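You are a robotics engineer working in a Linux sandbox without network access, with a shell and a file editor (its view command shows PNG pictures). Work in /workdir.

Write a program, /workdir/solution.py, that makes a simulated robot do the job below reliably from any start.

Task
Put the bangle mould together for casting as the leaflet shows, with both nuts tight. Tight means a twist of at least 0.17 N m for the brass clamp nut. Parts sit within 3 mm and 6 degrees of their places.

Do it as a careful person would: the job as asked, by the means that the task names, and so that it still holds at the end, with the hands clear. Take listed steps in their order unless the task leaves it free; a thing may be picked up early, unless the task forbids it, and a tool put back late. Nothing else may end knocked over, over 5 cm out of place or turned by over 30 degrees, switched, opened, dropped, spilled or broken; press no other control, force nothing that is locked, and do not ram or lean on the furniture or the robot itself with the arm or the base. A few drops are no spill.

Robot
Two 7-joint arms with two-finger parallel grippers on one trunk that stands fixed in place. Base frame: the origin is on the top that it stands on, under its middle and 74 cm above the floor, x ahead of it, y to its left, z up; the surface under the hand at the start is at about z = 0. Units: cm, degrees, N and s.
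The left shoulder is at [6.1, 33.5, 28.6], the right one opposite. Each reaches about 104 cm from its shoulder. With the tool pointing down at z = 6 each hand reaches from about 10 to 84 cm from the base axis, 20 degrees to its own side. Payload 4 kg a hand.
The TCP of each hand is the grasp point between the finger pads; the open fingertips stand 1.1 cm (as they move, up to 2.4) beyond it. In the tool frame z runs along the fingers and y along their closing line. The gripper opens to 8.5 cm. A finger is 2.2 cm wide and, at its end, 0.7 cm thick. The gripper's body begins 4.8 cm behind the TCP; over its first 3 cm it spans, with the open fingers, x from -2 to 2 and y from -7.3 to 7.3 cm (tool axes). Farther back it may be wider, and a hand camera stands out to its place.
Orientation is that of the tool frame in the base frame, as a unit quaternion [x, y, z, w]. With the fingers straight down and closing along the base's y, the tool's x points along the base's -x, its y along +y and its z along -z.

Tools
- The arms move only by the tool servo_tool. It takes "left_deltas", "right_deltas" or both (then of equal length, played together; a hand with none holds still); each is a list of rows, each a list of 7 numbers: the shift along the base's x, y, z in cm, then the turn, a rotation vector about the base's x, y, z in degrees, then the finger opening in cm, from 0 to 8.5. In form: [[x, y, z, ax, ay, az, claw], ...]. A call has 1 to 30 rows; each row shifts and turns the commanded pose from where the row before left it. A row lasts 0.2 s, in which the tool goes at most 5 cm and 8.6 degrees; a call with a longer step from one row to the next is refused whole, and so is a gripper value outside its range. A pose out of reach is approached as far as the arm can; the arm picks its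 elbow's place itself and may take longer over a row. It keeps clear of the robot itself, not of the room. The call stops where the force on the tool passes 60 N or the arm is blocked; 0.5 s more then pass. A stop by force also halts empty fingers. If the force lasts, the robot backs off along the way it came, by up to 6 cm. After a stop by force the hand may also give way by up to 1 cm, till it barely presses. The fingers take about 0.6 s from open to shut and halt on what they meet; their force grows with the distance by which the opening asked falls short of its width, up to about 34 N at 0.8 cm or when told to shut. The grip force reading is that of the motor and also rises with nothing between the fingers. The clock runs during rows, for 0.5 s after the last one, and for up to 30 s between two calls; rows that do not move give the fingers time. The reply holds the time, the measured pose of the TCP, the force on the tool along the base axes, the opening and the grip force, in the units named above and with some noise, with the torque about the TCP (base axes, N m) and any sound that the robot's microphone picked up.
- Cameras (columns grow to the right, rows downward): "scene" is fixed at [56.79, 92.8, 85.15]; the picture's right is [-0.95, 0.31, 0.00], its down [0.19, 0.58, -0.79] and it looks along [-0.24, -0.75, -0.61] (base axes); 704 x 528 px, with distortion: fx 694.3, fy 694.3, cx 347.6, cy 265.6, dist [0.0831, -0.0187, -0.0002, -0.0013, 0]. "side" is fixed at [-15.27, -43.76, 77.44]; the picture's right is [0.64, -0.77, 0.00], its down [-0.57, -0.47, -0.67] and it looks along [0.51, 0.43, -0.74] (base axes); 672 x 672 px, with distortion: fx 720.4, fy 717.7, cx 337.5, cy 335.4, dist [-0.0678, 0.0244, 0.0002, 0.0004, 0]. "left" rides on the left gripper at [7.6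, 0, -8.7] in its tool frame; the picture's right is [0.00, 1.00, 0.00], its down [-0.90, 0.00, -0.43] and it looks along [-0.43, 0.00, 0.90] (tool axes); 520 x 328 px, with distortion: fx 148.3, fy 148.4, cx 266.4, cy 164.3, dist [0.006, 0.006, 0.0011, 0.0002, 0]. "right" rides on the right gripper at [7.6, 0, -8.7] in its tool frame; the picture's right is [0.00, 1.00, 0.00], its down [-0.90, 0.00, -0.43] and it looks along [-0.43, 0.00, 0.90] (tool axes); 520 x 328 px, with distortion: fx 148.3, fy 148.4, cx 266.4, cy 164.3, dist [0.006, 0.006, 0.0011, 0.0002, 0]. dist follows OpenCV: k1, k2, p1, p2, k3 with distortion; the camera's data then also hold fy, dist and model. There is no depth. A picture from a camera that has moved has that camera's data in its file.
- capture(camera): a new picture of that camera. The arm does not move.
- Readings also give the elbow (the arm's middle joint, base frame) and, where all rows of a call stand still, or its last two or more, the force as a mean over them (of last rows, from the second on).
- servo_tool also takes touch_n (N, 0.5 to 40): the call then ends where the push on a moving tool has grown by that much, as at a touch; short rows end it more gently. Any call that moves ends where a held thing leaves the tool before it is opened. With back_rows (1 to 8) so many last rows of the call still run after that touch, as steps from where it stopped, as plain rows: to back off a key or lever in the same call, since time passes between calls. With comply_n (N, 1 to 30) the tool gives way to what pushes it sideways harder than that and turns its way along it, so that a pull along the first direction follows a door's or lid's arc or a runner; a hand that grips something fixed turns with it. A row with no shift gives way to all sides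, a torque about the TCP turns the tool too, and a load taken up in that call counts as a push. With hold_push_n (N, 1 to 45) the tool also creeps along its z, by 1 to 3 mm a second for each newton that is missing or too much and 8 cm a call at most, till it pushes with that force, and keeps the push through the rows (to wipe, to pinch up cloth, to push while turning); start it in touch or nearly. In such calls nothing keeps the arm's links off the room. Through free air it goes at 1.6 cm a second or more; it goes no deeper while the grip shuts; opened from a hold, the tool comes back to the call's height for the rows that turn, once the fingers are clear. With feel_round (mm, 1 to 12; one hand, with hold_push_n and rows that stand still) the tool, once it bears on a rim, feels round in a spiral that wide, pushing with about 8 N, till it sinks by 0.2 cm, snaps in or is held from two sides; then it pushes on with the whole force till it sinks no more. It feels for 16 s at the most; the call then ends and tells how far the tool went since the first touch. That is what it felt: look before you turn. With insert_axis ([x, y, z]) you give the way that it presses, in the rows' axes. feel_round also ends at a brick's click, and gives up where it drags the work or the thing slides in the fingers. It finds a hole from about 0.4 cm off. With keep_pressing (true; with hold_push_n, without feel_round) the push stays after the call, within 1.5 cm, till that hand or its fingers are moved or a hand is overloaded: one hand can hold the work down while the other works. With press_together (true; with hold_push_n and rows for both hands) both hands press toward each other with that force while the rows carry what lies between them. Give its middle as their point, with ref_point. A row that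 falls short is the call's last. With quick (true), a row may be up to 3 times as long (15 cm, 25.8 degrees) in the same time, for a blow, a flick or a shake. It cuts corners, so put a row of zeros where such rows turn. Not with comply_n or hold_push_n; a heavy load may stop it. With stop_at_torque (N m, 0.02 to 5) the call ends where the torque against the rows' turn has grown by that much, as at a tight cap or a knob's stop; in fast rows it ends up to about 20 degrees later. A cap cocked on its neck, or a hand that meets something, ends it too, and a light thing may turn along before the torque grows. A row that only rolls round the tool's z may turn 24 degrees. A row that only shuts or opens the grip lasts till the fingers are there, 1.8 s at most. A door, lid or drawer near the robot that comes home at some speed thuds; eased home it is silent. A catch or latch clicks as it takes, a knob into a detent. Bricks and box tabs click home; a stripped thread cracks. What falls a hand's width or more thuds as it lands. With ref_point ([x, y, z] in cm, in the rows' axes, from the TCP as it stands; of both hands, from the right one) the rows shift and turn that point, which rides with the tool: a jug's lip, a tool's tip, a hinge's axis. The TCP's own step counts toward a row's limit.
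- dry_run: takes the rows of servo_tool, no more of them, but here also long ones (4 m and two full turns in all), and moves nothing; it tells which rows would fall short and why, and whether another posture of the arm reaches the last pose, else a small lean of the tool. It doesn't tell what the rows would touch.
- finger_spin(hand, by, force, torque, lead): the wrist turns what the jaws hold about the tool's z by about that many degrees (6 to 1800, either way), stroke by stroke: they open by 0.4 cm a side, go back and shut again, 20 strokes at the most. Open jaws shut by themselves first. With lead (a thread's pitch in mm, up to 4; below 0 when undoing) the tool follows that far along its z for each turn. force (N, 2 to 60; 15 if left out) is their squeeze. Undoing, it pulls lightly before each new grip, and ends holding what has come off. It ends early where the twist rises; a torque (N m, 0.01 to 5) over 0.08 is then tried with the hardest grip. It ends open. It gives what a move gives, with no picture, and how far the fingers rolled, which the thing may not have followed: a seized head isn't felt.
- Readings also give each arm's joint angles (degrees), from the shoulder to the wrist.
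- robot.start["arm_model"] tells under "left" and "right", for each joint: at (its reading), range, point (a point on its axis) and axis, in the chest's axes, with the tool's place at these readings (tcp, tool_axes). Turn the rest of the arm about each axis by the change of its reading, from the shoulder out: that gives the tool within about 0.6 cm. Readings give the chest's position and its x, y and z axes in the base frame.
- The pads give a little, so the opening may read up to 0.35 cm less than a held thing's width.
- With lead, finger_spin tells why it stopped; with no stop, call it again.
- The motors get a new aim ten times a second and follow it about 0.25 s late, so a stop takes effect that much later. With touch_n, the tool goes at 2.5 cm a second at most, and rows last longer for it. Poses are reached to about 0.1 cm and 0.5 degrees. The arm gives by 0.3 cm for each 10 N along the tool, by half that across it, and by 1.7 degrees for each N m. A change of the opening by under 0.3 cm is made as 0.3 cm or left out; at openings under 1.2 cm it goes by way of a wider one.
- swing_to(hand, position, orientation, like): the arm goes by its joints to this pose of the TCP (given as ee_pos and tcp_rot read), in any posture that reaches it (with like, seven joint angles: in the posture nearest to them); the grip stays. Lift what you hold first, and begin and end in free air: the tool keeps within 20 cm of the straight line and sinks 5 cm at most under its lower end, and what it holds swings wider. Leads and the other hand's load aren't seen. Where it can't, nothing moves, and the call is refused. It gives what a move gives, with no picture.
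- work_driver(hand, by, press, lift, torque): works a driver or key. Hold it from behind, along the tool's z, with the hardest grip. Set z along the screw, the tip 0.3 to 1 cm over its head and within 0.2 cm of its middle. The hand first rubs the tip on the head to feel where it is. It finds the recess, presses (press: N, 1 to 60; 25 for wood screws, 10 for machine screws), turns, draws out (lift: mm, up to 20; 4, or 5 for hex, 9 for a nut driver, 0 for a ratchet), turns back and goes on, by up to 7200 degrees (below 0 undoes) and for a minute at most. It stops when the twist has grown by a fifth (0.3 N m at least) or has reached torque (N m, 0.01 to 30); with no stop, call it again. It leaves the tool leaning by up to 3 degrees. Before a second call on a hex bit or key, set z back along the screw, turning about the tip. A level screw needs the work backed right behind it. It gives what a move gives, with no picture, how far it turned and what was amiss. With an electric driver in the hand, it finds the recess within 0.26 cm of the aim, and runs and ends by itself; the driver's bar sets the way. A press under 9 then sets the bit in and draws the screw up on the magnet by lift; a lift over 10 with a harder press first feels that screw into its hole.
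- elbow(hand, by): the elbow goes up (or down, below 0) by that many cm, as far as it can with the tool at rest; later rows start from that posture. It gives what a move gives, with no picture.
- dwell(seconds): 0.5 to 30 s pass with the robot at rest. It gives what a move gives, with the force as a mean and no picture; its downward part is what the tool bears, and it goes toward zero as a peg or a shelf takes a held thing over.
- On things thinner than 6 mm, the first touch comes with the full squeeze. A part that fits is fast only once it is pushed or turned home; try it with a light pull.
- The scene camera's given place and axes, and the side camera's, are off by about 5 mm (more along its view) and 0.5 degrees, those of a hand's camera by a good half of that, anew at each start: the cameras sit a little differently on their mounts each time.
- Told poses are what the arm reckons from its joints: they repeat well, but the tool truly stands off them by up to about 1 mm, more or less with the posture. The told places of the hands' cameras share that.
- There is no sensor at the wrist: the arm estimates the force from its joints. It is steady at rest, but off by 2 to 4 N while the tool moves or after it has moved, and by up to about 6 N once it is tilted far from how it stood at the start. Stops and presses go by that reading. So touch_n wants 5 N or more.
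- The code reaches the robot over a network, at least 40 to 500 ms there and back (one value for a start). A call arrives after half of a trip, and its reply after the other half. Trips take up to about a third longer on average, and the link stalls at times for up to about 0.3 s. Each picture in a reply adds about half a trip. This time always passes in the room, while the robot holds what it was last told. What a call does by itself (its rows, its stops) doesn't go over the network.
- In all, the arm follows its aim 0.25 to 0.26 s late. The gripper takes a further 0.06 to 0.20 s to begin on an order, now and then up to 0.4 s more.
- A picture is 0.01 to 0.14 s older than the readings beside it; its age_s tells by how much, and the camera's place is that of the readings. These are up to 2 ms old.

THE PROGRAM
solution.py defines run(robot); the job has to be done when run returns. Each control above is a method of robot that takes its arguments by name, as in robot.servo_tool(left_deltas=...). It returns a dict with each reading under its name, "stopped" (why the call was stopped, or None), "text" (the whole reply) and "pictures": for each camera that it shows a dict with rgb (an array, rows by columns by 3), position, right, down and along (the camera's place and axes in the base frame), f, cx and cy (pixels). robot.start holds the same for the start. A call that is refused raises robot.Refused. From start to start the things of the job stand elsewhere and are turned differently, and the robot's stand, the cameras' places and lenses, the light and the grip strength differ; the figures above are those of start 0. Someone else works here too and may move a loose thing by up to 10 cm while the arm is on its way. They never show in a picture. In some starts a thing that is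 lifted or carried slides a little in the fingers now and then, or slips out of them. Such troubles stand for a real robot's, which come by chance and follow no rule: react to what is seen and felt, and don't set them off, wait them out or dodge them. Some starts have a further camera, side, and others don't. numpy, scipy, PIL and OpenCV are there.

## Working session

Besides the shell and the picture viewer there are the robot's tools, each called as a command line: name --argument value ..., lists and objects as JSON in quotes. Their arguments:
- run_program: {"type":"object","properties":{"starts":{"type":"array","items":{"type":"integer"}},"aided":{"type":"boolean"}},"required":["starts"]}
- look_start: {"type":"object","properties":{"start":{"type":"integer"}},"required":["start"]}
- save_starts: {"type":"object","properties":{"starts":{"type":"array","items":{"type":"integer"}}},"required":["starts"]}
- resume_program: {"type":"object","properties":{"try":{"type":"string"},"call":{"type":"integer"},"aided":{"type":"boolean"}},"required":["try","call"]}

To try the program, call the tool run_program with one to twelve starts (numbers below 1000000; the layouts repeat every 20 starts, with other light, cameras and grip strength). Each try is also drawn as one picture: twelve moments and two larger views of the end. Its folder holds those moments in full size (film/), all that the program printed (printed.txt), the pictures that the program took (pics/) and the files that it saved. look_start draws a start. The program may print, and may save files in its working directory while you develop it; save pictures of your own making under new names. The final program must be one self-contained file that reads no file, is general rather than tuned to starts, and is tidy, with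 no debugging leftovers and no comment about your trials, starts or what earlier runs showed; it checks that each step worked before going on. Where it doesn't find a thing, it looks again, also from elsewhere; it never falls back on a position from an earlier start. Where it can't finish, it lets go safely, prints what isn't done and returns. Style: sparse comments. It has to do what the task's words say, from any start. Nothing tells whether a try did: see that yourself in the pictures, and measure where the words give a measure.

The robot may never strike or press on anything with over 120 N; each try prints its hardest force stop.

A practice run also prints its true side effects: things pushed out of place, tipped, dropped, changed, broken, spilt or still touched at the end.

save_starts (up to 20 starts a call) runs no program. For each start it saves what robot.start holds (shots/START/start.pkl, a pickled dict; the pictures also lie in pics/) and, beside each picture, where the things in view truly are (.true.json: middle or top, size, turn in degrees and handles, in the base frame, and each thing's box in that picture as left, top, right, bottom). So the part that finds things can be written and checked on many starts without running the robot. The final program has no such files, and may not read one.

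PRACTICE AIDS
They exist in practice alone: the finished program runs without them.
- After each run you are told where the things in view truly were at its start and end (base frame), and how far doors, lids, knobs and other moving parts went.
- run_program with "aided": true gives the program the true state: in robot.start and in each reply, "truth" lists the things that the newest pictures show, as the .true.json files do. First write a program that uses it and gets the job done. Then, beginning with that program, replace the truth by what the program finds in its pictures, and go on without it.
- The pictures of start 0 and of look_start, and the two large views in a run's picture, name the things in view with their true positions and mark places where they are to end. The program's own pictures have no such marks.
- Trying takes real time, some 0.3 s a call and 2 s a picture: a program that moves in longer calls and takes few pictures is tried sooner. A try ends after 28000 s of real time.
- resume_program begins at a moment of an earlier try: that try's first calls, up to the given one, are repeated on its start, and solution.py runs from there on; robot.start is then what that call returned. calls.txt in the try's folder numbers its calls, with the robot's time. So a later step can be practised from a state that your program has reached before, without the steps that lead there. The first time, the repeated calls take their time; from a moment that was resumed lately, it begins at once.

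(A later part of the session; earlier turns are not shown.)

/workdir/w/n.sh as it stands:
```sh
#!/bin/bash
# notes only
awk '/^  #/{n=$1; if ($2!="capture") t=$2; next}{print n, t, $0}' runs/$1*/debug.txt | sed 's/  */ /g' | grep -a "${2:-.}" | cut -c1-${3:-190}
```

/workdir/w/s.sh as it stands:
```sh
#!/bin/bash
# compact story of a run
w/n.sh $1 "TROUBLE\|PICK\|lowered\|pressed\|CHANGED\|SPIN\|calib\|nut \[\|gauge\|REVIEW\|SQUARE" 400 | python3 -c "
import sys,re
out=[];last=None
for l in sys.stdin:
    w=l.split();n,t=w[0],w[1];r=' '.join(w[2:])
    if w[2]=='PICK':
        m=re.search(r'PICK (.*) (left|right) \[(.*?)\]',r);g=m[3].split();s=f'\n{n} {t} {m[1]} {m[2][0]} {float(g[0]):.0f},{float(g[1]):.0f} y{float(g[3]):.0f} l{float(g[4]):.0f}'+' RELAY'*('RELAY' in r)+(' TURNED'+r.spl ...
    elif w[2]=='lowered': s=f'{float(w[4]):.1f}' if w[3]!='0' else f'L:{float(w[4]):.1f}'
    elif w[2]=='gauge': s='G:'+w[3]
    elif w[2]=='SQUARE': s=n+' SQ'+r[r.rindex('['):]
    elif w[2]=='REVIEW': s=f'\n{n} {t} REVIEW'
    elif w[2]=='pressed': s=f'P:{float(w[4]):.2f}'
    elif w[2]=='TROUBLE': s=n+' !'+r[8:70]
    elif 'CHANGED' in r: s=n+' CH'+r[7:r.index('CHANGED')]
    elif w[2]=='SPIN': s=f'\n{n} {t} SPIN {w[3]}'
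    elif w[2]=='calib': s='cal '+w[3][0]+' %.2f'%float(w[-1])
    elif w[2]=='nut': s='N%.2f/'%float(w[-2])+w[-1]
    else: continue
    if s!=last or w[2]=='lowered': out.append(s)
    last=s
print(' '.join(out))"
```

run_program --starts '[84,85,86,87,88,90,92,94,91,83,98,82]'

```text
start 84: the program ran to its end; ended at 1070 s after 398 calls; force stops 0; side effects: none; picture: runs/038_start84/film.png
truly, at the start (base frame, cm): mould base plate middle [31.7, 2.6, 2.5], turned -13.0 degrees; mould core middle [24.0, 18.4, 3.2], turned -37.0 degrees; pink half shell middle [34.6, 30.9, 1.5], turned -87.0 degrees; pink half shell middle [35.1, 20.6, 1.5], turned 93.0 degrees; blue mould plate middle [35.6, -17.8, 1.6], turned -85.0 degrees; orange pouring cone middle [24.9, -22.5, 1.6], turned 17.0 degrees; green vent tube middle [21.5, -34.0, 2.0], turned -166.0 degrees; brass clamp nut middle [34.6, -33.2, 1.3], turned -25.0 degrees; brass clamp nut middle [29.6, -32.3, 1.3], turned -16.0 degrees; leaflet middle [56.3, 6.6, 13.3], turned -90.0 degrees; black felt tray middle [31.6, -18.1, 0.9], turned -85.0 degrees; grey felt tray middle [30.8, 25.6, 0.6], turned -87.0 degrees
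truly, at the end (base frame, cm): mould base plate middle [31.7, 2.6, 2.5], turned -13.0 degrees; mould core middle [31.6, 2.6, 3.9], turned -37.0 degrees; pink half shell middle [28.8, 3.2, 2.2], turned 166.0 degrees; pink half shell middle [34.6, 1.9, 2.2], turned -13.0 degrees; blue mould plate middle [31.7, 2.6, 4.3], turned 167.0 degrees; orange pouring cone middle [30.9, -0.8, 5.3], turned 66.0 degrees; green vent tube middle [32.4, 6.0, 5.2], turned -90.0 degrees; brass clamp nut middle [26.9, 3.7, 5.3], turned -60.0 degrees; brass clamp nut middle [36.4, 1.4, 5.3], turned 121.0 degrees; grey felt tray middle [30.8, 25.6, 0.6], turned -87.0 degrees; black felt tray middle [31.6, -18.1, 0.9], turned -85.0 degrees; leaflet middle [56.3, 6.6, 13.3], turned -90.0 degrees
The mould is put together and both nuts are tight.

start 85: the program ran to its end; ended at 1118 s after 400 calls; force stops 0; side effects: none; picture: runs/038_start85/film.png
truly, at the start (base frame, cm): mould base plate middle [24.9, 7.3, 2.5], turned -123.0 degrees; mould core middle [18.5, 28.3, 3.2], turned 2.0 degrees; pink half shell middle [28.9, 35.6, 1.5], turned -84.0 degrees; pink half shell middle [30.0, 25.3, 1.5], turned 96.0 degrees; blue mould plate middle [29.8, -15.0, 1.6], turned -90.0 degrees; orange pouring cone middle [25.2, -29.7, 2.1], turned 40.0 degrees; green vent tube middle [28.5, -6.6, 2.5], turned 84.0 degrees; brass clamp nut middle [16.3, -5.8, 1.8], turned 48.0 degrees; brass clamp nut middle [30.9, -28.5, 1.3], turned 40.0 degrees; leaflet middle [51.6, 15.0, 13.3], turned -90.0 degrees; black felt tray middle [25.8, -15.0, 0.9], turned -90.0 degrees; grey felt tray middle [25.5, 30.0, 0.6], turned -84.0 degrees
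truly, at the end (base frame, cm): mould base plate middle [24.9, 7.4, 2.5], turned -123.0 degrees; mould core middle [24.9, 7.4, 3.9], turned -57.0 degrees; pink half shell middle [23.3, 4.8, 2.2], turned -123.0 degrees; pink half shell middle [26.4, 9.8, 2.2], turned 57.0 degrees; blue mould plate middle [24.9, 7.4, 4.3], turned 57.0 degrees; orange pouring cone middle [22.0, 9.3, 5.3], turned 26.0 degrees; green vent tube middle [27.8, 5.6, 5.2], turned -7.0 degrees; brass clamp nut middle [27.5, 11.5, 5.3], turned 109.0 degrees; brass clamp nut middle [22.2, 3.3, 5.3], turned 28.0 degrees; grey felt tray middle [25.5, 30.0, 0.6], turned -84.0 degrees; black felt tray middle [25.8, -15.0, 0.9], turned -90.0 degrees; leaflet middle [51.6, 15.0, 13.3], turned -90.0 degrees
The mould is put together and both nuts are tight.

start 86: the program ran to its end; ended at 547 s after 277 calls; force stops 0; side effects: none; picture: runs/038_start86/film.png
truly, at the start (base frame, cm): mould base plate middle [32.6, 5.5, 2.5], turned 5.0 degrees; mould core middle [28.0, 28.5, 3.2], turned -89.0 degrees; pink half shell middle [38.1, 33.8, 1.5], turned -89.0 degrees; pink half shell middle [38.3, 23.5, 1.5], turned 91.0 degrees; blue mould plate middle [38.3, -12.6, 1.6], turned -107.0 degrees; orange pouring cone middle [29.0, -8.8, 3.1], turned -88.0 degrees; green vent tube middle [29.6, -29.5, 2.0], turned -103.0 degrees; brass clamp nut middle [41.4, -24.4, 1.8], turned 24.0 degrees; brass clamp nut middle [34.0, -23.2, 1.8], turned 148.0 degrees; leaflet middle [61.8, 10.4, 13.3], turned -88.0 degrees; black felt tray middle [36.7, -15.0, 0.9], turned -88.0 degrees; grey felt tray middle [34.2, 28.6, 0.6], turned -89.0 degrees
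truly, at the end (base frame, cm): 
Stopped, as no hand can take the nut where it is. Not done: fit a nut, fit a nut, tighten a nut, tighten a nut, fit a vent tube, fit a pouring cone, look the mould over.

start 87: the program ran to its end; ended at 1227 s after 411 calls; force stops 0; side effects: none; picture: runs/038_start87/film.png
truly, at the start (base frame, cm): mould base plate middle [37.2, -1.5, 2.5], turned 103.0 degrees; mould core middle [29.6, 21.0, 3.2], turned -90.0 degrees; pink half shell middle [39.8, 26.2, 1.5], turned -90.0 degrees; pink half shell middle [39.8, 15.8, 1.5], turned 90.0 degrees; blue mould plate middle [39.8, -25.0, 1.6], turned -90.0 degrees; orange pouring cone middle [28.3, -18.5, 3.1], turned -90.0 degrees; green vent tube middle [31.3, -22.4, 2.5], turned -78.0 degrees; brass clamp nut middle [31.9, -27.0, 1.8], turned 155.0 degrees; brass clamp nut middle [38.4, -34.0, 1.8], turned 63.0 degrees; leaflet middle [61.9, -4.8, 13.3], turned -88.0 degrees; grey felt tray middle [35.8, 21.0, 0.6], turned -90.0 degrees; black felt tray middle [35.8, -25.0, 0.9], turned -90.0 degrees
truly, at the end (base frame, cm): mould base plate middle [37.2, -1.5, 2.5], turned 103.0 degrees; mould core middle [37.2, -1.5, 3.9], turned -60.0 degrees; pink half shell middle [37.8, -4.4, 2.2], turned -78.0 degrees; pink half shell middle [36.5, 1.3, 2.2], turned 103.0 degrees; blue mould plate middle [37.2, -1.5, 4.3], turned -78.0 degrees; orange pouring cone middle [40.6, -0.7, 5.3], turned -60.0 degrees; green vent tube middle [33.8, -2.2, 5.2], turned -28.0 degrees; brass clamp nut middle [38.3, -6.3, 5.3], turned 107.0 degrees; brass clamp nut middle [36.1, 3.2, 5.3], turned -158.0 degrees; black felt tray middle [35.8, -25.0, 0.9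], turned -90.0 degrees; grey felt tray middle [35.8, 21.0, 0.6], turned -90.0 degrees
The mould is put together and both nuts are tight.

start 88: the program ran to its end; ended at 1024 s after 381 calls; force stops 0; side effects: none; picture: runs/038_start88/film.png
truly, at the start (base frame, cm): mould base plate middle [33.9, -6.6, 2.5], turned 154.0 degrees; mould core middle [29.6, 16.0, 3.2], turned -90.0 degrees; pink half shell middle [39.8, 21.2, 1.5], turned -90.0 degrees; pink half shell middle [39.8, 10.8, 1.5], turned 90.0 degrees; blue mould plate middle [40.9, -29.3, 1.6], turned -93.0 degrees; orange pouring cone middle [32.8, -22.9, 2.6], turned -66.0 degrees; green vent tube middle [36.9, -38.4, 2.5], turned 65.0 degrees; brass clamp nut middle [27.3, -32.2, 1.8], turned 163.0 degrees; brass clamp nut middle [32.4, -42.8, 1.3], turned -123.0 degrees; leaflet middle [61.6, -7.9, 13.3], turned -88.0 degrees; grey felt tray middle [35.8, 16.0, 0.6], turned -90.0 degrees; black felt tray middle [36.9, -29.0, 0.9], turned -93.0 degrees
truly, at the end (base frame, cm): mould base plate middle [33.9, -6.6, 2.5], turned 154.0 degrees; mould core middle [34.0, -6.6, 3.9], turned -60.0 degrees; pink half shell middle [31.4, -5.3, 2.2], turned 155.0 degrees; pink half shell middle [36.6, -7.9, 2.2], turned -25.0 degrees; blue mould plate middle [34.0, -6.6, 4.3], turned -26.0 degrees; orange pouring cone middle [35.6, -3.5, 5.3], turned -96.0 degrees; green vent tube middle [32.5, -9.7, 5.2], turned 64.0 degrees; brass clamp nut middle [38.3, -8.8, 5.3], turned 106.0 degrees; brass clamp nut middle [29.5, -4.5, 5.3], turned 149.0 degrees; black felt tray middle [36.9, -29.0, 0.9], turned -93.0 degrees; grey felt tray middle [35.8, 16.0, 0.6],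 turned -90.0 degrees
The mould is put together and both nuts are tight.

start 90: the program ran to its end; ended at 1593 s after 588 calls; force stops 0; side effects: none; picture: runs/038_start90/film.png
truly, at the start (base frame, cm): mould base plate middle [19.9, 4.7, 2.5], turned 104.0 degrees; mould core middle [18.8, 24.2, 3.2], turned 38.0 degrees; pink half shell middle [29.8, 31.2, 1.5], turned -90.0 degrees; pink half shell middle [30.0, 18.5, 1.5], turned 90.0 degrees; blue mould plate middle [29.3, -14.5, 1.6], turned -11.0 degrees; orange pouring cone middle [18.1, -11.8, 3.1], turned -88.0 degrees; green vent tube middle [18.7, -34.3, 2.0], turned 132.0 degrees; brass clamp nut middle [27.8, -32.2, 1.3], turned -95.0 degrees; brass clamp nut middle [20.7, -26.2, 1.8], turned -88.0 degrees; leaflet middle [50.5, 11.5, 13.3], turned -87.0 degrees; black felt tray middle [25.7, -18.1, 0.9], turned -88.0 degrees
truly, at the end (base frame, cm): mould base plate middle [19.8, 4.7, 2.5], turned 104.0 degrees; mould core middle [19.7, 4.7, 3.9], turned 7.0 degrees; pink half shell middle [20.5, 1.9, 2.2], turned -76.0 degrees; pink half shell middle [19.0, 7.6, 2.2], turned 103.0 degrees; blue mould plate middle [19.8, 4.7, 4.3], turned -76.0 degrees; orange pouring cone middle [23.2, 5.6, 5.3], turned -149.0 degrees; green vent tube middle [16.5, 3.9, 5.2], turned 173.0 degrees; brass clamp nut middle [18.6, 9.5, 5.3], turned 171.0 degrees; brass clamp nut middle [21.0, 0.0, 5.3], turned -47.0 degrees; grey felt tray middle [25.8, 26.0, 0.6], turned -90.0 degrees; black felt tray middle [25.7, -18.0, 0.9], turned -88.0 degrees; leaflet middle [50.5, 11.5, 13.3], turned -87.0 degrees
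The mould is put together and both nuts are tight.

start 92: the program ran to its end; ended at 1015 s after 379 calls; force stops 0; side effects: none; picture: runs/038_start92/film.png
truly, at the start (base frame, cm): mould base plate middle [23.9, 8.8, 2.5], turned 175.0 degrees; mould core middle [18.6, 34.8, 3.2], turned 153.0 degrees; pink half shell middle [29.5, 33.9, 1.5], turned -84.0 degrees; pink half shell middle [30.6, 23.6, 1.5], turned 96.0 degrees; blue mould plate middle [29.8, -15.0, 1.6], turned -90.0 degrees; orange pouring cone middle [17.0, -29.9, 2.1], turned 106.0 degrees; green vent tube middle [27.9, -24.9, 2.5], turned -38.0 degrees; brass clamp nut middle [24.6, -6.3, 1.8], turned 95.0 degrees; brass clamp nut middle [28.7, -29.5, 1.3], turned -40.0 degrees; leaflet middle [51.0, -0.3, 13.3], turned -92.0 degrees; black felt tray middle [25.8, -15.0, 0.9], turned -90.0 degrees; grey felt tray middle [26.0, 28.3, 0.6], turned -84.0 degrees
truly, at the end (base frame, cm): mould base plate middle [23.9, 8.8, 2.5], turned 175.0 degrees; mould core middle [23.9, 8.7, 3.9], turned 78.0 degrees; pink half shell middle [21.1, 9.1, 2.2], turned 175.0 degrees; pink half shell middle [26.9, 8.5, 2.2], turned -4.0 degrees; blue mould plate middle [23.9, 8.7, 4.3], turned -6.0 degrees; orange pouring cone middle [24.3, 12.1, 5.3], turned 46.0 degrees; green vent tube middle [23.6, 5.3, 5.2], turned -9.0 degrees; brass clamp nut middle [28.8, 8.3, 5.3], turned 66.0 degrees; brass clamp nut middle [19.1, 9.2, 5.3], turned -18.0 degrees; grey felt tray middle [26.0, 28.3, 0.6], turned -84.0 degrees; black felt tray middle [25.8, -15.0, 0.9], turned -90.0 degrees; leaflet middle [51.0, -0.3, 13.3], turned -92.0 degrees
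The mould is put together and both nuts are tight.

start 94: the program ran to its end; ended at 1408 s after 546 calls; force stops 0; side effects: none; picture: runs/038_start94/film.png
truly, at the start (base frame, cm): mould base plate middle [31.1, 2.7, 2.5], turned 126.0 degrees; mould core middle [27.6, 32.2, 3.2], turned 96.0 degrees; pink half shell middle [38.6, 31.7, 1.5], turned -86.0 degrees; pink half shell middle [32.9, 22.1, 1.5], turned -61.0 degrees; blue mould plate middle [39.8, -20.0, 1.6], turned -90.0 degrees; orange pouring cone middle [41.9, -32.4, 1.1], turned -126.0 degrees; green vent tube middle [36.9, -12.2, 2.5], turned -13.0 degrees; brass clamp nut middle [26.7, -28.9, 1.8], turned -142.0 degrees; brass clamp nut middle [28.5, -34.3, 1.3], turned -171.0 degrees; leaflet middle [59.9, -4.8, 13.3], turned -92.0 degrees; black felt tray middle [35.8, -20.0, 0.9], turned -90.0 degrees; grey felt tray middle [35.1, 26.2, 0.6], turned -86.0 degrees
truly, at the end (base frame, cm): mould base plate middle [31.1, 2.7, 2.5], turned 126.0 degrees; mould core middle [31.1, 2.6, 3.9], turned 54.0 degrees; pink half shell middle [29.4, 5.1, 2.2], turned 125.0 degrees; pink half shell middle [32.8, 0.2, 2.2], turned -55.0 degrees; blue mould plate middle [31.1, 2.7, 4.3], turned -54.0 degrees; orange pouring cone middle [33.9, 4.7, 5.3], turned 84.0 degrees; green vent tube middle [28.3, 0.6, 5.2], turned -69.0 degrees; brass clamp nut middle [33.9, -1.3, 5.3], turned -57.0 degrees; brass clamp nut middle [28.2, 6.7, 5.3], turned -43.0 degrees; grey felt tray middle [35.1, 26.2, 0.6], turned -86.0 degrees; black felt tray middle [35.8, -20.0, 0.9], turned -90.0 degrees
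The mould is put together and both nuts are tight.

start 91: the program ran to its end; ended at 1748 s after 696 calls; force stops 0; side effects: none; picture: runs/038_start91/film.png
truly, at the start (base frame, cm): mould base plate middle [18.9, 6.7, 2.5], turned -54.0 degrees; mould core middle [18.7, 31.7, 3.2], turned -97.0 degrees; pink half shell middle [29.4, 35.6, 1.5], turned -97.0 degrees; pink half shell middle [28.1, 25.3, 1.5], turned 83.0 degrees; blue mould plate middle [29.8, -15.0, 1.6], turned -90.0 degrees; orange pouring cone middle [17.3, -29.6, 2.1], turned -32.0 degrees; green vent tube middle [20.3, -28.0, 0.6], turned -6.0 degrees; brass clamp nut middle [21.2, -22.3, 1.8], turned 27.0 degrees; brass clamp nut middle [22.1, -13.2, 1.8], turned -130.0 degrees; leaflet middle [52.8, 6.8, 13.3], turned -91.0 degrees; black felt tray middle [25.8, -15.0, 0.9], turned -90.0 degrees; grey felt tray middle [24.8, 30.9, 0.6], turned -97.0 degrees
truly, at the end (base frame, cm): mould base plate middle [18.9, 6.8, 2.5], turned -54.0 degrees; mould core middle [18.8, 6.8, 3.9], turned -157.0 degrees; pink half shell middle [20.6, 4.3, 2.2], turned -56.0 degrees; pink half shell middle [17.2, 9.3, 2.2], turned 127.0 degrees; blue mould plate middle [18.8, 6.8, 4.3], turned 126.0 degrees; orange pouring cone middle [29.8, -15.0, 2.6], turned -16.0 degrees; green vent tube middle [25.2, 26.2, 1.1], turned -105.0 degrees; brass clamp nut middle [16.0, 10.7, 5.3], turned -70.0 degrees; brass clamp nut middle [21.7, 2.8, 5.3], turned -122.0 degrees; grey felt tray middle [24.8, 30.9, 0.6], turned -97.0 degrees; black felt tray middle [25.8, -15.0, 0.9], turned -90.0 degrees; leaflet middle [52.8, 6.8, 13.3], turned -91.0 degrees
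Stopped, as the vent tube lies awkwardly. Not done: fit a vent tube, fit a pouring cone, look the mould over.

start 83: the program ran to its end; ended at 1526 s after 563 calls; force stops 0; side effects: none; picture: runs/038_start83/film.png
truly, at the start (base frame, cm): mould base plate middle [36.5, -2.2, 2.5], turned 134.0 degrees; mould core middle [28.2, 19.6, 3.2], turned -85.0 degrees; pink half shell middle [38.6, 25.0, 1.5], turned 101.0 degrees; pink half shell middle [38.8, 15.4, 1.5], turned 95.0 degrees; blue mould plate middle [39.8, -25.0, 1.6], turned -90.0 degrees; orange pouring cone middle [31.7, -17.2, 2.6], turned 81.0 degrees; green vent tube middle [32.4, -22.0, 1.1], turned -89.0 degrees; brass clamp nut middle [32.6, -38.0, 1.3], turned -70.0 degrees; brass clamp nut middle [27.8, -31.1, 1.8], turned -89.0 degrees; leaflet middle [61.6, -3.9, 13.3], turned -86.0 degrees; black felt tray middle [35.8, -25.0, 0.9], turned -90.0 degrees; grey felt tray middle [34.4, 20.2, 0.6], turned -85.0 degrees
truly, at the end (base frame, cm): mould base plate middle [36.5, -2.2, 2.5], turned 135.0 degrees; mould core middle [36.5, -2.3, 3.9], turned -100.0 degrees; pink half shell middle [34.4, -0.1, 2.2], turned 134.0 degrees; pink half shell middle [38.6, -4.3, 2.2], turned -46.0 degrees; blue mould plate middle [36.5, -2.2, 4.3], turned -46.0 degrees; orange pouring cone middle [39.0, 0.2, 5.3], turned 114.0 degrees; green vent tube middle [34.0, -4.6, 5.2], turned 37.0 degrees; brass clamp nut middle [39.9, -5.7, 5.3], turned -85.0 degrees; brass clamp nut middle [33.0, 1.3, 5.3], turned 28.0 degrees; black felt tray middle [35.8, -25.0, 0.9], turned -90.0 degrees; grey felt tray middle [34.4, 20.2, 0.6], turned -85.0 degrees
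The mould is put together and both nuts are tight.

start 98: the program ran to its end; ended at 1262 s after 442 calls; force stops 0; side effects: none; picture: runs/038_start98/film.png
truly, at the start (base frame, cm): mould base plate middle [21.2, 4.2, 2.5], turned -73.0 degrees; mould core middle [18.5, 22.3, 3.2], turned 38.0 degrees; pink half shell middle [29.8, 31.2, 1.5], turned -90.0 degrees; pink half shell middle [29.8, 20.8, 1.5], turned 90.0 degrees; blue mould plate middle [29.8, -20.0, 1.6], turned -90.0 degrees; orange pouring cone middle [18.3, -13.5, 3.1], turned -90.0 degrees; green vent tube middle [22.1, -21.0, 2.5], turned -146.0 degrees; brass clamp nut middle [18.3, -28.3, 1.8], turned -64.0 degrees; brass clamp nut middle [23.4, -35.0, 1.3], turned -53.0 degrees; leaflet middle [52.0, -1.3, 13.3], turned -94.0 degrees; black felt tray middle [25.8, -20.0, 0.9], turned -90.0 degrees
truly, at the end (base frame, cm): mould base plate middle [21.1, 4.2, 2.5], turned -73.0 degrees; mould core middle [21.1, 4.2, 3.9], turned -27.0 degrees; pink half shell middle [21.9, 1.4, 2.2], turned -73.0 degrees; pink half shell middle [20.3, 7.1, 2.2], turned 107.0 degrees; blue mould plate middle [21.1, 4.3, 4.3], turned -74.0 degrees; orange pouring cone middle [24.4, 5.3, 5.3], turned -134.0 degrees; green vent tube middle [17.8, 3.3, 5.2], turned -98.0 degrees; brass clamp nut middle [22.5, -0.5, 5.3], turned -9.0 degrees; brass clamp nut middle [19.7, 8.9, 5.3], turned 2.0 degrees; grey felt tray middle [25.8, 26.0, 0.6], turned -90.0 degrees; black felt tray middle [25.8, -20.0, 0.9], turned -90.0 degrees; leaflet middle [52.0, -1.3, 13.3], turned -94.0 degrees
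The mould is put together and both nuts are tight.

start 82: the program ran to its end; ended at 1250 s after 448 calls; force stops 0; side effects: none; picture: runs/038_start82/film.png
truly, at the start (base frame, cm): mould base plate middle [28.4, 8.7, 2.5], turned 73.0 degrees; mould core middle [18.6, 27.4, 3.2], turned 94.0 degrees; pink half shell middle [30.9, 35.6, 1.5], turned -179.0 degrees; pink half shell middle [29.5, 25.8, 1.5], turned 92.0 degrees; blue mould plate middle [29.8, -15.0, 1.6], turned -90.0 degrees; orange pouring cone middle [27.6, -23.7, 2.6], turned -178.0 degrees; green vent tube middle [23.6, -29.7, 2.0], turned -131.0 degrees; brass clamp nut middle [17.5, -24.1, 1.8], turned 126.0 degrees; brass clamp nut middle [22.4, -16.6, 1.8], turned 93.0 degrees; leaflet middle [52.3, 7.1, 13.3], turned -90.0 degrees; black felt tray middle [25.8, -15.0, 0.9], turned -90.0 degrees; grey felt tray middle [25.3, 30.8, 0.6], turned -88.0 degrees
truly, at the end (base frame, cm): mould base plate middle [28.4, 8.6, 2.5], turned 73.0 degrees; mould core middle [28.5, 8.6, 3.9], turned 79.0 degrees; pink half shell middle [29.3, 11.5, 2.2], turned 73.0 degrees; pink half shell middle [27.5, 5.9, 2.2], turned -107.0 degrees; blue mould plate middle [28.4, 8.6, 4.3], turned -107.0 degrees; orange pouring cone middle [31.8, 7.6, 5.3], turned 137.0 degrees; green vent tube middle [25.2, 9.6, 5.2], turned -117.0 degrees; brass clamp nut middle [29.9, 13.3, 5.3], turned 117.0 degrees; brass clamp nut middle [27.0, 4.0, 5.3], turned 110.0 degrees; grey felt tray middle [25.3, 30.8, 0.6], turned -88.0 degrees; black felt tray middle [25.8, -15.0, 0.9], turned -90.0 degrees; leaflet middle [52.3, 7.1, 13.3], turned -90.0 degrees
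The mould is put together and both nuts are tight.
```

```bash
cd /workdir; for d in runs/038*; do echo "== $d"; bash w/s.sh ${d#runs/} | tr '\n' '|' | sed 's/#[0-9]* [0-9.]* //g; s/ G:-\?0.0[0-9]//g; s/L:-\?0.0 /ok /g' | cut -c1-1500; echo; done
```

```text
== runs/038_start82
cal l 0.96 cal r 0.97 |core l 19,27 y150 l25 ok |half shell l 29,36 y-89 l15 #87 CH [-0.01 0. 0. ] -2.8 0.82  L:0.4 0.4 0.4 0.0 P:0.41 |half shell l 30,28 y182 l5 #129 !the fingers missed the half shell |half shell l 30,28 y182 l5 #136 !the half shell keeps moving |half shell l 29,34 y185 l5 #154 CH [-0.01 0. 0.15] -1.3 0.82  #158 CH [0.02 0. 0.47] 2.2 0.83  L:0.3 0.0 P:-0.03 |plate r 30,-15 y180 l0 ok |nut r 22,-17 y225 l5 #232 !the right arm: stopped in row 4 (right hand): the held thing l |nut r 23,-17 y225 l5 ok |nut r 18,-24 y210 l20 ok |SPIN right N4.60/0.71 N3.98/0.68 |SPIN right N4.59/0.71 N3.94/0.63 |vent tube r 24,-30 y195 l15 ok |pouring cone r 28,-24 y210 l5 L:-0.1 |REVIEW|

== runs/038_start83
cal l 0.98 cal r 0.95 |core l 28,20 y150 l0 ok |half shell l 39,17 y185 l0 L:0.3 0.0 P:0.46 |half shell l 38,27 y191 l0 ok P:0.45 |plate r 40,-25 y180 l0 L:0.3 0.4 0.2 -0.0 |nut r 33,-38 y135 l0 ok |nut r 28,-31 y180 l10 G:-0.0 ok |SPIN right N4.54/0.68 N3.96/0.68 |SPIN left N4.61/0.58 N4.01/0.62 |vent tube r 34,-22 y-1 l-40 ok |pouring cone r 32,-17 y180 l0 #368 !the right arm: stopped in row 3 (right hand): the held thing l |pouring cone r 36,-16 y6 l-40 L:0.7 0.7 0.7 0.7 0.7 0.7 0.7 0.7 0.7 0.7 0.7 0.6 0.7 0.6 0.7 0.6 0.6 0.6 0.6 0.5 0.6 0.5 0.5 0.5 #490 CH [-0.12 -0. -0.17] -0.0 0.48  G:0.94 ok #504 !the pouring cone is not where it was |pouring cone l 40,1 y43 l-20 G:-0.0 ok |REVIEW|

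== runs/038_start84
cal l 0.95 cal r 0.97 |core l 24,18 y135 l5 ok |half shell l 35,22 y183 l0 ok P:0.50 |half shell l 35,29 y182 l0 ok P:0.43 |plate r 36,-18 y185 l0 L:0.3 0.4 -0.0 |nut r 35,-33 y180 l0 L:-0.1 |nut r 30,-32 y180 l5 G:0.0 ok |SPIN right N4.50/0.58 N3.93/0.59 |SPIN right N4.58/0.68 N3.94/0.67 |vent tube r 22,-34 y180 l20 L:0.7 0.7 -0.0 |pouring cone r 25,-25 y-84 l-50 ok |REVIEW|

== runs/038_start85
cal l 0.98 cal r 0.92 |core l 19,28 y165 l25 #40 !the core is not where it was |core l 20,35 y180 l25 ok |half shell l 29,34 y186 l5 ok P:0.53 |half shell l 30,27 y186 l5 ok P:0.45 |plate r 30,-15 y180 l0 ok |nut r 16,-6 y165 l0 L:-0.1 |nut r 31,-29 y225 l0 ok |SPIN right N4.60/0.67 N3.96/0.66 |SPIN right N4.63/0.62 N4.01/0.63 |vent tube r 29,-7 y270 l0 ok |pouring cone r 25,-30 y195 l10 ok |REVIEW|

== runs/038_start86
cal l 0.97 cal r 0.95 |core l 28,29 y165 l5 ok |half shell l 38,25 y181 l0 ok P:0.43 |half shell l 38,32 y181 l0 ok P:0.46 |plate r 38,-13 y163 l0 #165 CH [-0.01 0. 0.35] 0.0 0.91  #167 !the right arm: stopped (right hand): the held thing left the t |plate r 39,-9 y199 l0 #200 CH [ 0.19 -0. -0.05] -1.8 0.69  L:0.7 0.7 0.6 0.3 0.3 0.2 0.2 0.2 0.2 |nut r 41,-24 y150 l0 #259 !the right arm: stopped (right hand): the held thing left the t #276 !no hand can take the nut where it is|

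== runs/038_start87
cal l 0.96 cal r 0.96 |core l 30,21 y105 l0 ok |half shell l 40,24 y180 l0 ok P:0.43 |half shell l 40,18 y180 l0 #118 !the left arm: stopped in row 4 (left hand): the held thing lef |half shell l 40,18 y180 l0 ok P:0.50 |plate r 40,-25 y180 l0 ok |nut r 38,-34 y135 l0 #230 CH [-0.01 0. 0.35] -0.0 0.71  L:-0.1 |nut r 32,-27 y135 l0 G:0.0 L:-0.1 |SPIN left N4.58/0.59 N3.97/0.59 |SPIN right N4.51/0.63 N3.96/0.62 |vent tube r 31,-22 y150 l0 ok |pouring cone r 28,-19 y165 l0 ok |REVIEW|

== runs/038_start88
cal l 0.97 cal r 0.93 |core l 30,16 y105 l0 ok |half shell l 40,13 y180 l0 ok P:0.49 |half shell l 40,19 y180 l0 ok P:0.44 |plate r 41,-29 y177 l0 ok |nut r 32,-43 y195 l0 G:0.0 ok |nut r 28,-32 y180 l10 #237 CH [0.04 0. 0.17] 0.0 0.75  ok |SPIN left N4.57/0.66 N3.85/0.64 |SPIN left N4.45/0.59 N3.85/0.65 |vent tube r 37,-38 y210 l0 G:-0.0 ok |pouring cone r 33,-23 y240 l0 ok |REVIEW|

== runs/038_start90
cal l 0.95 cal r 0.94 |core l 19,24 y150 l20 ok |half shell l 30,20 y180 l0 #88 CH [-0.01 0. 0.52] -0.0 0.82  #90 CH [0.02 0. 0.46] 0.0 0.73  #92 CH [-0. 0. 0.01] -1.2 0.80  ok P:-0.04 |half shell l 30,29 y180 l5 #124 CH [ 0.01 -0. 0.22] -1.2 0.86  L:0.3 0.3 0.3 0.0 P:0.11 |plate r 29,-14 y259 l0 #178 !the right arm: stopped (right hand): the held thing left the t |plate r 27,-10 y230 l0 RELAY #213 !the plate lies awkwardly |plate r 29,-14 y285 l0 #229 !the right arm: stopped in row 3 (right hand): the held thing l |plate r 29,-14 y286 l0 #258 !the right arm: stopped in row 4 (right hand): the held thing l |plate r 29,-15 y286 l0 L:0.7 0.4 0.4 0.5 0.5 0.4 0.6 0.3 0.7 0.3 0.4 0.3 0.4 0.4 0.3 0.3 0.6 0.2 0.2 0.2 |nut r 28,-32 y180 l10 L:-0.1 |nut r 21,-26 y210 l20 ok |SPIN left N4.58/0.80 N4.05/0.80 |SPIN right N4.51/0.70 N3.93/0.68 |vent tube r 19,-34 y180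 l25 L:0.7 0.7 -0.0 |pouring cone r 18,-12 y255 l0 L:0.7 0.7 0.7 0.7 -0.0 |REVIEW|

== runs/038_start91
cal l 0.25 cal r 0.92 cal l 0.96 |core l 19,32 y180 l25 ok |half shell l 29,34 y173 l5 ok P:0.43 |half shell l 26,28 y173 l25 L:0.3 0.3 0.3 0.0 P:0.45 #183 SQ[-2.46 -2.16] |plate r 30,-15 y0 l0 ok |nut r 22,-13 y270 l0 L:-0.1 |nut r 21,-22 y210 l15 G:0.0 ok |SPIN left N4.58/0.83 N3.93/0.83 |SPIN right N4.49/0.62 N3.92/0.67 |pouring cone r 18,-29 y195 l30 RELAY #374 !the vent tube lies awkwardly |vent tube l 20,-28 y-94 l30 RELAY #380 !the vent tube keeps moving |vent tube r 20,-27 y83 l-40 #395 CH [-1.41 0. 1.66] 0.0 0.63  G:-0.9 L:-0.7 G:-0.9 L:-0.7 G:-0.9 L:-0.7 G:-0.9 L:-0.7 #448 !the vent tube does not go into its place |vent tube l 27,25 y-45 l-35 #462 !the vent tube keeps moving |vent tube l 25,26 y129 l15 RELAY #482 !the vent tube lies awkwardly |vent tube l 24,26 y165 l15 RELAY #497 CH [ 0.07 -0. 0.22] -0.0 0.88  #503 !the vent tube lies awkwardly |vent tube l 24,26 y165 l15 RELAY #518 CH [0.07 0. 0.27] 0.0 0.90  #524 !the vent tube lies awkwardly |vent tube l 24,26 y165 l15 RELAY #545 !the vent tube lies awkwardly |vent tube l 24,26 y165 l15 RELAY #560 CH [0.07 0. 0.22] -0.0 0.86  #566 !the vent tube lies awkwardly |vent tube l 24,26 y165 l15 RELAY #587 !the vent tube lies awkwardly |vent tube l 24,26 y165 l15 RELAY #608 !the vent tube lies awkwardly |vent tube l 24,26 y165 l15 RELAY #623 CH [0.06 0. 0.21] 0.0 0.82  #629 !the vent tube lies awkwardly |vent tube l 24,26 y165 l15 RELAY #644 CH [0.07 0. 0.23] -0.0 0.81  #650 !the vent tube lies awkwardly |vent tube l 24

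== runs/038_start92
cal l 0.97 cal r 0.91 |core l 19,35 y195 l25 ok |half shell l 30,25 y186 l0 ok P:0.42 |half shell l 30,32 y186 l5 ok P:0.43 |plate r 30,-15 y180 l0 ok |nut r 25,-6 y195 l0 L:-0.1 |nut r 29,-30 y135 l10 ok |SPIN right N4.64/0.63 N4.07/0.62 |SPIN right N4.62/0.60 N4.02/0.62 |vent tube r 28,-25 y195 l5 ok |pouring cone r 17,-30 y195 l30 G:0.0 ok |REVIEW|

== runs/038_start94
cal l 0.15 cal r 0.97 cal l 0.96 |core l 28,32 y180 l10 L:0.1 |half shell l 39,21 y212 l0 ok P:0.46 |half shell l 39,30 y184 l0 #141 !the left arm: stopped in row 4 (left hand): the held thing lef |half shell l 39,30 y183 l0 #175 !the left arm: stopped (left hand): the held thing left the too |half shell l 34,20 y422 l0 RELAY #211 !the half shell lies awkwardly |half shell l 39,30 y180 l0 ok P:0.54 |plate r 40,-20 y180 l0 #277 CH [0.07 0. 0.39] -1.0 0.78  L:-0.1 |nut r 29,-34 y150 l10 ok |nut r 27,-29 y195 l10 L:-0.1 |SPIN left N4.57/0.59 N3.97/0.63 |SPIN right N4.53/0.69 N4.00/0.67 |vent tube r 37,-12 y240 l0 #429 CH [-0.01 -0. -0.23] -0.0 0.91  G:0.1 ok |pouring cone r 43,-33 y150 l35 RELAY #454 !the pouring cone is not where it was |pouring cone r 44,-33 y-26 l-35 #493 !the pouring cone lies awkwardly |pouring cone r 41,-22 y-60 l-45 #500 !the pouring cone keeps moving |pouring cone r 40,-21 y-60 l-35 ok |REVIEW|

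== runs/038_start98
cal l 0.96 cal r 0.94 |core l 19,22 y135 l20 #40 !the core is not where it was |core l 22,29 y165 l20 #71 !the left arm: stopped in row 5 (left hand): the held thing lef |core l 30,7 y135 l0 #109 CH [ 0. -0. 0.74] 0.0 0.91  L:0.7 #115 CH [-0.02 0. 1.04] -0.0 0.81  -0.1 |half shell l 30,23 y180 l0 ok P:0.47 |half shell l 30,29 y180 l5 ok P:0.49 |plate r 30,-20 y180 l0 ok |nut r 24,-35 y180 l15 ok |nut r 19,-28 y195 l25 G:0.0 ok |SPIN left N4.60/0.76 N4.01/0.82 |SPIN right N4.62/0.64 N3.97/0.66 |vent tube r 22,-21 y210 l10 ok |pouring cone r 18,-13 y240 l10 ok |REVIEW|
```

```bash
cd /workdir; sed -n '/#244 /,$p' runs/038_start86/debug.txt | cut -c1-210 | head -120
```

```text
  #244 459.6 swing_to r {'position': [32.4900040534832, -25.958523012595577, 9.51272912669726]} [32.47, -26.04, 9.53] F [1.7, 2.6, 0.1] T [-0.17, 0.36, 0.13] w 8.53 0.1 J [15, 18, 1, 135, -1, 27, -43]
  #245 capture {'camera': 'right'}
  #246 461.8 servo_tool r  [38.32, -15.92, 9.48] F [1.3, 0.8, -0.5] T [0.2, 0.39, 0.24] w 8.53 0.0 J [29, 26, 2, 119, -1, 35, -56]
  #247 capture {'camera': 'right'}
  #248 463.9 servo_tool r  [41.33, -24.41, 9.5] F [1.6, 2.1, -1.4] T [-0.15, 0.38, 0.21] w 8.53 0.0 J [14, 26, 1, 119, -2, 34, -42]
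  #249 capture {'camera': 'right'}
   locate nut [ 41.36 -24.37   1.82] t0 y0.0 r0.67 m0.63 c0.72; [ 41.36 -24.37   1.82] t0 y0.0 r0.59 m0.63 c0.72;
  #250 467.3 servo_tool r  [41.33, -24.38, 9.5] F [0.9, 1.6, -0.7] T [-0.06, 0.18, 0.19] w 3.57 0.0 J [15, 26, 2, 119, -2, 34, -42]
  #251 468.4 servo_tool r  [41.33, -24.38, 9.5] F [0.9, 1.6, -0.8] T [-0.05, 0.18, 0.19] w 3.57 0.0 J [15, 26, 2, 119, -2, 34, -42]
  #252 470.9 servo_tool r {'touch_n': 7} [41.37, -24.4, 5.49] F [0.9, 0.2, 0.7] T [0.22, 0.17, 0.27] w 3.57 0.1 J [14, 32, 1, 121, -2, 27, -42]
  #253 472.8 servo_tool r {'touch_n': 7} [41.36, -24.41, 4.52] F [-0.2, 2.5, 0.5] T [-0.11, 0.05, 0.21] w 3.57 0.1 J [14, 33, 1, 122, -2, 25, -42]
  #254 474.5 servo_tool r  [41.36, -24.4, 4.53] F [-0.1, 2.5, 1.0] T [-0.09, 0.04, 0.21] w 2.49 42.6 J [14, 33, 1, 122, -2, 25, -42]
  #255 capture {'camera': 'right'}
   in hand [ 0.08  0.   -0.05] -0.0 0.59  [0.59 0.71]
  #256 476.4 servo_tool r  [41.4, -24.36, 7.01] F [2.7, 2.0, -2.9] T [-0.19, 0.45, 0.11] w 2.49 43.0 J [15, 29, 2, 121, -2, 30, -42]
  #257 capture {'camera': 'right'}
   in hand [0.01 0.   0.01] 0.0 0.77  [0.77 0.77]
   route 1.3 z14
  #258 478.3 servo_tool r  [41.4, -24.32, 11.01] F [1.8, 1.1, -1.2] T [0.0, 0.35, 0.11] w 2.49 42.6 J [15, 24, 2, 118, -2, 37, -42]
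  #259 480.6 swing_to r {'position': [30.72641723236309, -0.033772773661507216, 13.660088280267871]} [34.33, -4.17, 13.15] F [1.2, 1.6, 0.2] T [-0.18, 0.21, 0.16] w 1.36 0.0 J [45, 26, 0, 110, 1, 45, -52] stopp
TROUBLE the right arm: stopped (right hand): the held thing left the tool; the commanded pose is now the measured one
  #260 482.3 servo_tool r  [34.36, -4.26, 17.18] F [3.1, 2.1, -2.1] T [-0.16, 0.53, 0.02] w 1.36 0.1 J [45, 22, 0, 106, 0, 52, -52]
  #261 484.0 servo_tool r  [34.36, -4.26, 17.17] F [3.2, 2.0, -2.2] T [-0.15, 0.54, 0.01] w 0.0 34.4 J [45, 22, 0, 106, 0, 52, -52]
   shed 0.0 34.4
  #262 485.7 servo_tool r  [34.36, -4.26, 17.17] F [3.2, 2.1, -2.2] T [-0.16, 0.54, 0.02] w 4.52 0.0 J [45, 22, 0, 106, 0, 52, -52]
   route 1.3 z25
  #263 489.4 swing_to r {'position': [28.0, -34.0, 25.0]} [27.97, -33.96, 25.02] F [2.0, 2.7, -0.1] T [-0.3, 0.39, 0.24] w 4.55 0.0 J [-2, -8, 0, 125, 0, 63, 3]
   route 1.3 z22
  #264 492.8 swing_to l {'position': [26.0, 4.0, 22.0]} [25.98, 3.98, 22.0] F [0.6, -0.6, -0.4] T [0.31, 0.06, -0.08] w 8.47 0.0 J [54, 12, -2, 110, 1, 58, 18]
  #265 capture {'camera': 'left'}
   route 1.3 z22
  #266 495.1 swing_to l {'position': [26.0, 19.0, 22.0]} [26.0, 19.11, 22.01] F [-0.1, -0.8, -0.5] T [0.07, -0.15, 0.04] w 8.47 0.2 J [39, -2, 5, 127, 0, 56, 40]
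  #267 capture {'camera': 'left'}
   route 1.3 z25
  #268 498.2 swing_to l {'position': [28.0, 34.0, 25.0]} [28.01, 34.03, 24.97] F [-1.1, -1.8, 0.6] T [0.29, -0.23, -0.04] w 8.47 0.0 J [0, -8, 3, 125, 0, 63, 77]
  #269 capture {'camera': 'left'}
   route 1.3 z25
  #270 503.3 swing_to l {'position': [28.0, 34.0, 25.0]} [27.96, 34.0, 25.01] F [-0.7, -0.3, -0.4] T [0.24, -0.04, -0.13] w 8.47 0.0 J [-5, -8, -1, 125, 0, 63, 4]
   route 1.3 z22
  #271 506.7 swing_to r {'position': [26.0, -4.0, 22.0]} [25.97, -3.98, 21.97] F [2.3, 1.8, -0.2] T [-0.2, 0.34, 0.2] w 4.52 0.1 J [54, 12, -2, 110, 0, 58, 19]
  #272 capture {'camera': 'right'}
   route 1.3 z22
  #273 509.0 swing_to r {'position': [26.0, -19.0, 22.0]} [26.03, -19.01, 22.0] F [1.8, 2.4, 0.9] T [-0.16, 0.35, 0.21] w 4.55 0.0 J [39, -2, 5, 126, 0, 56, 40]
  #274 capture {'camera': 'right'}
   route 1.3 z25
  #275 512.2 swing_to r {'position': [28.0, -34.0, 25.0]} [28.0, -34.04, 24.97] F [2.3, 3.0, 0.2] T [-0.33, 0.46, 0.09] w 4.52 0.0 J [-1, -8, 2, 125, 0, 63, 78]
  #276 capture {'camera': 'right'}
   track plate [-0.07  0.04  0.  ] 0.04 m0.79 s0.45
   locate nut [ 34.1  -23.18   1.76] t0 y0.0 r0.59 m0.85 c0.28; [35.95 -1.    1.12] t168 y-4.2 r0.51 m0.84 c0.25; [35.92 -0.98  1.21] t0 y0.0 r0.45 m0.71 c0.27;
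   locate vent tube [ 29.73 -29.37   1.92] t6 y-0.1 r0.49 m0.83 c0.43; [ 29.54 -30.25   1.69] t180 y-81.3 r0.40 m0.64 c0.37;
   locate pouring cone [28.95 -8.79  3.33] t0 y-0.0 r0.78 m0.80 c0.77; [28.95 -8.79  3.31] t0 y-0.0 r0.78 m0.80 c0.77;
TROUBLE no hand can take the nut where it is
TROUBLE no hand can take the nut where it is
TROUBLE no hand can take the nut where it is
TROUBLE no hand can take the nut where it is
TROUBLE no hand can take the nut where it is
TROUBLE no hand can take the nut where it is
TROUBLE no hand can take the nut where it is
TROUBLE no hand can take the nut where it is
TROUBLE no hand can take the nut where it is
TROUBLE no hand can take the nut where it is
TROUBLE no hand can take the nut where it is
TROUBLE no hand can take the nut where it is
TROUBLE no hand can take the nut where it is
TROUBLE no hand can take the nut where it is
GAVE UP Traceback (most recent call last):
  File "solution.py", line 1621, in run
    job.assemble()
    ~~~~~~~~~~~~^^
  File "solution.py", line 1598, in assemble
    self.to_do()[0][1]()
    ~~~~~~~~~~~~~~~~~~^^
  File "solution.py", line 1460, in attempt
    expected, seat, arm, grasp, grip, joints = self.next_move(kind)
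                                               ~~~~~~~~~~~~~~^^^^^^
  File "solution.py", line 1450, in next_move
    raise Trouble(f'no hand can take the {kind.name} where it is')
<run_path>.Trouble: no hand can take the nut where it is

   route 1.3 z25
  #277 547.1 swing_to r {'position': [28.0, -34.0, 25.0]} [28.0, -34.03, 25.0] F [2.0, 1.3, -0.1] T [0.0, 0.52, 0.16] w 4.55 0.1 J [-6, -8, -2, 125, -1, 63, 4]
```

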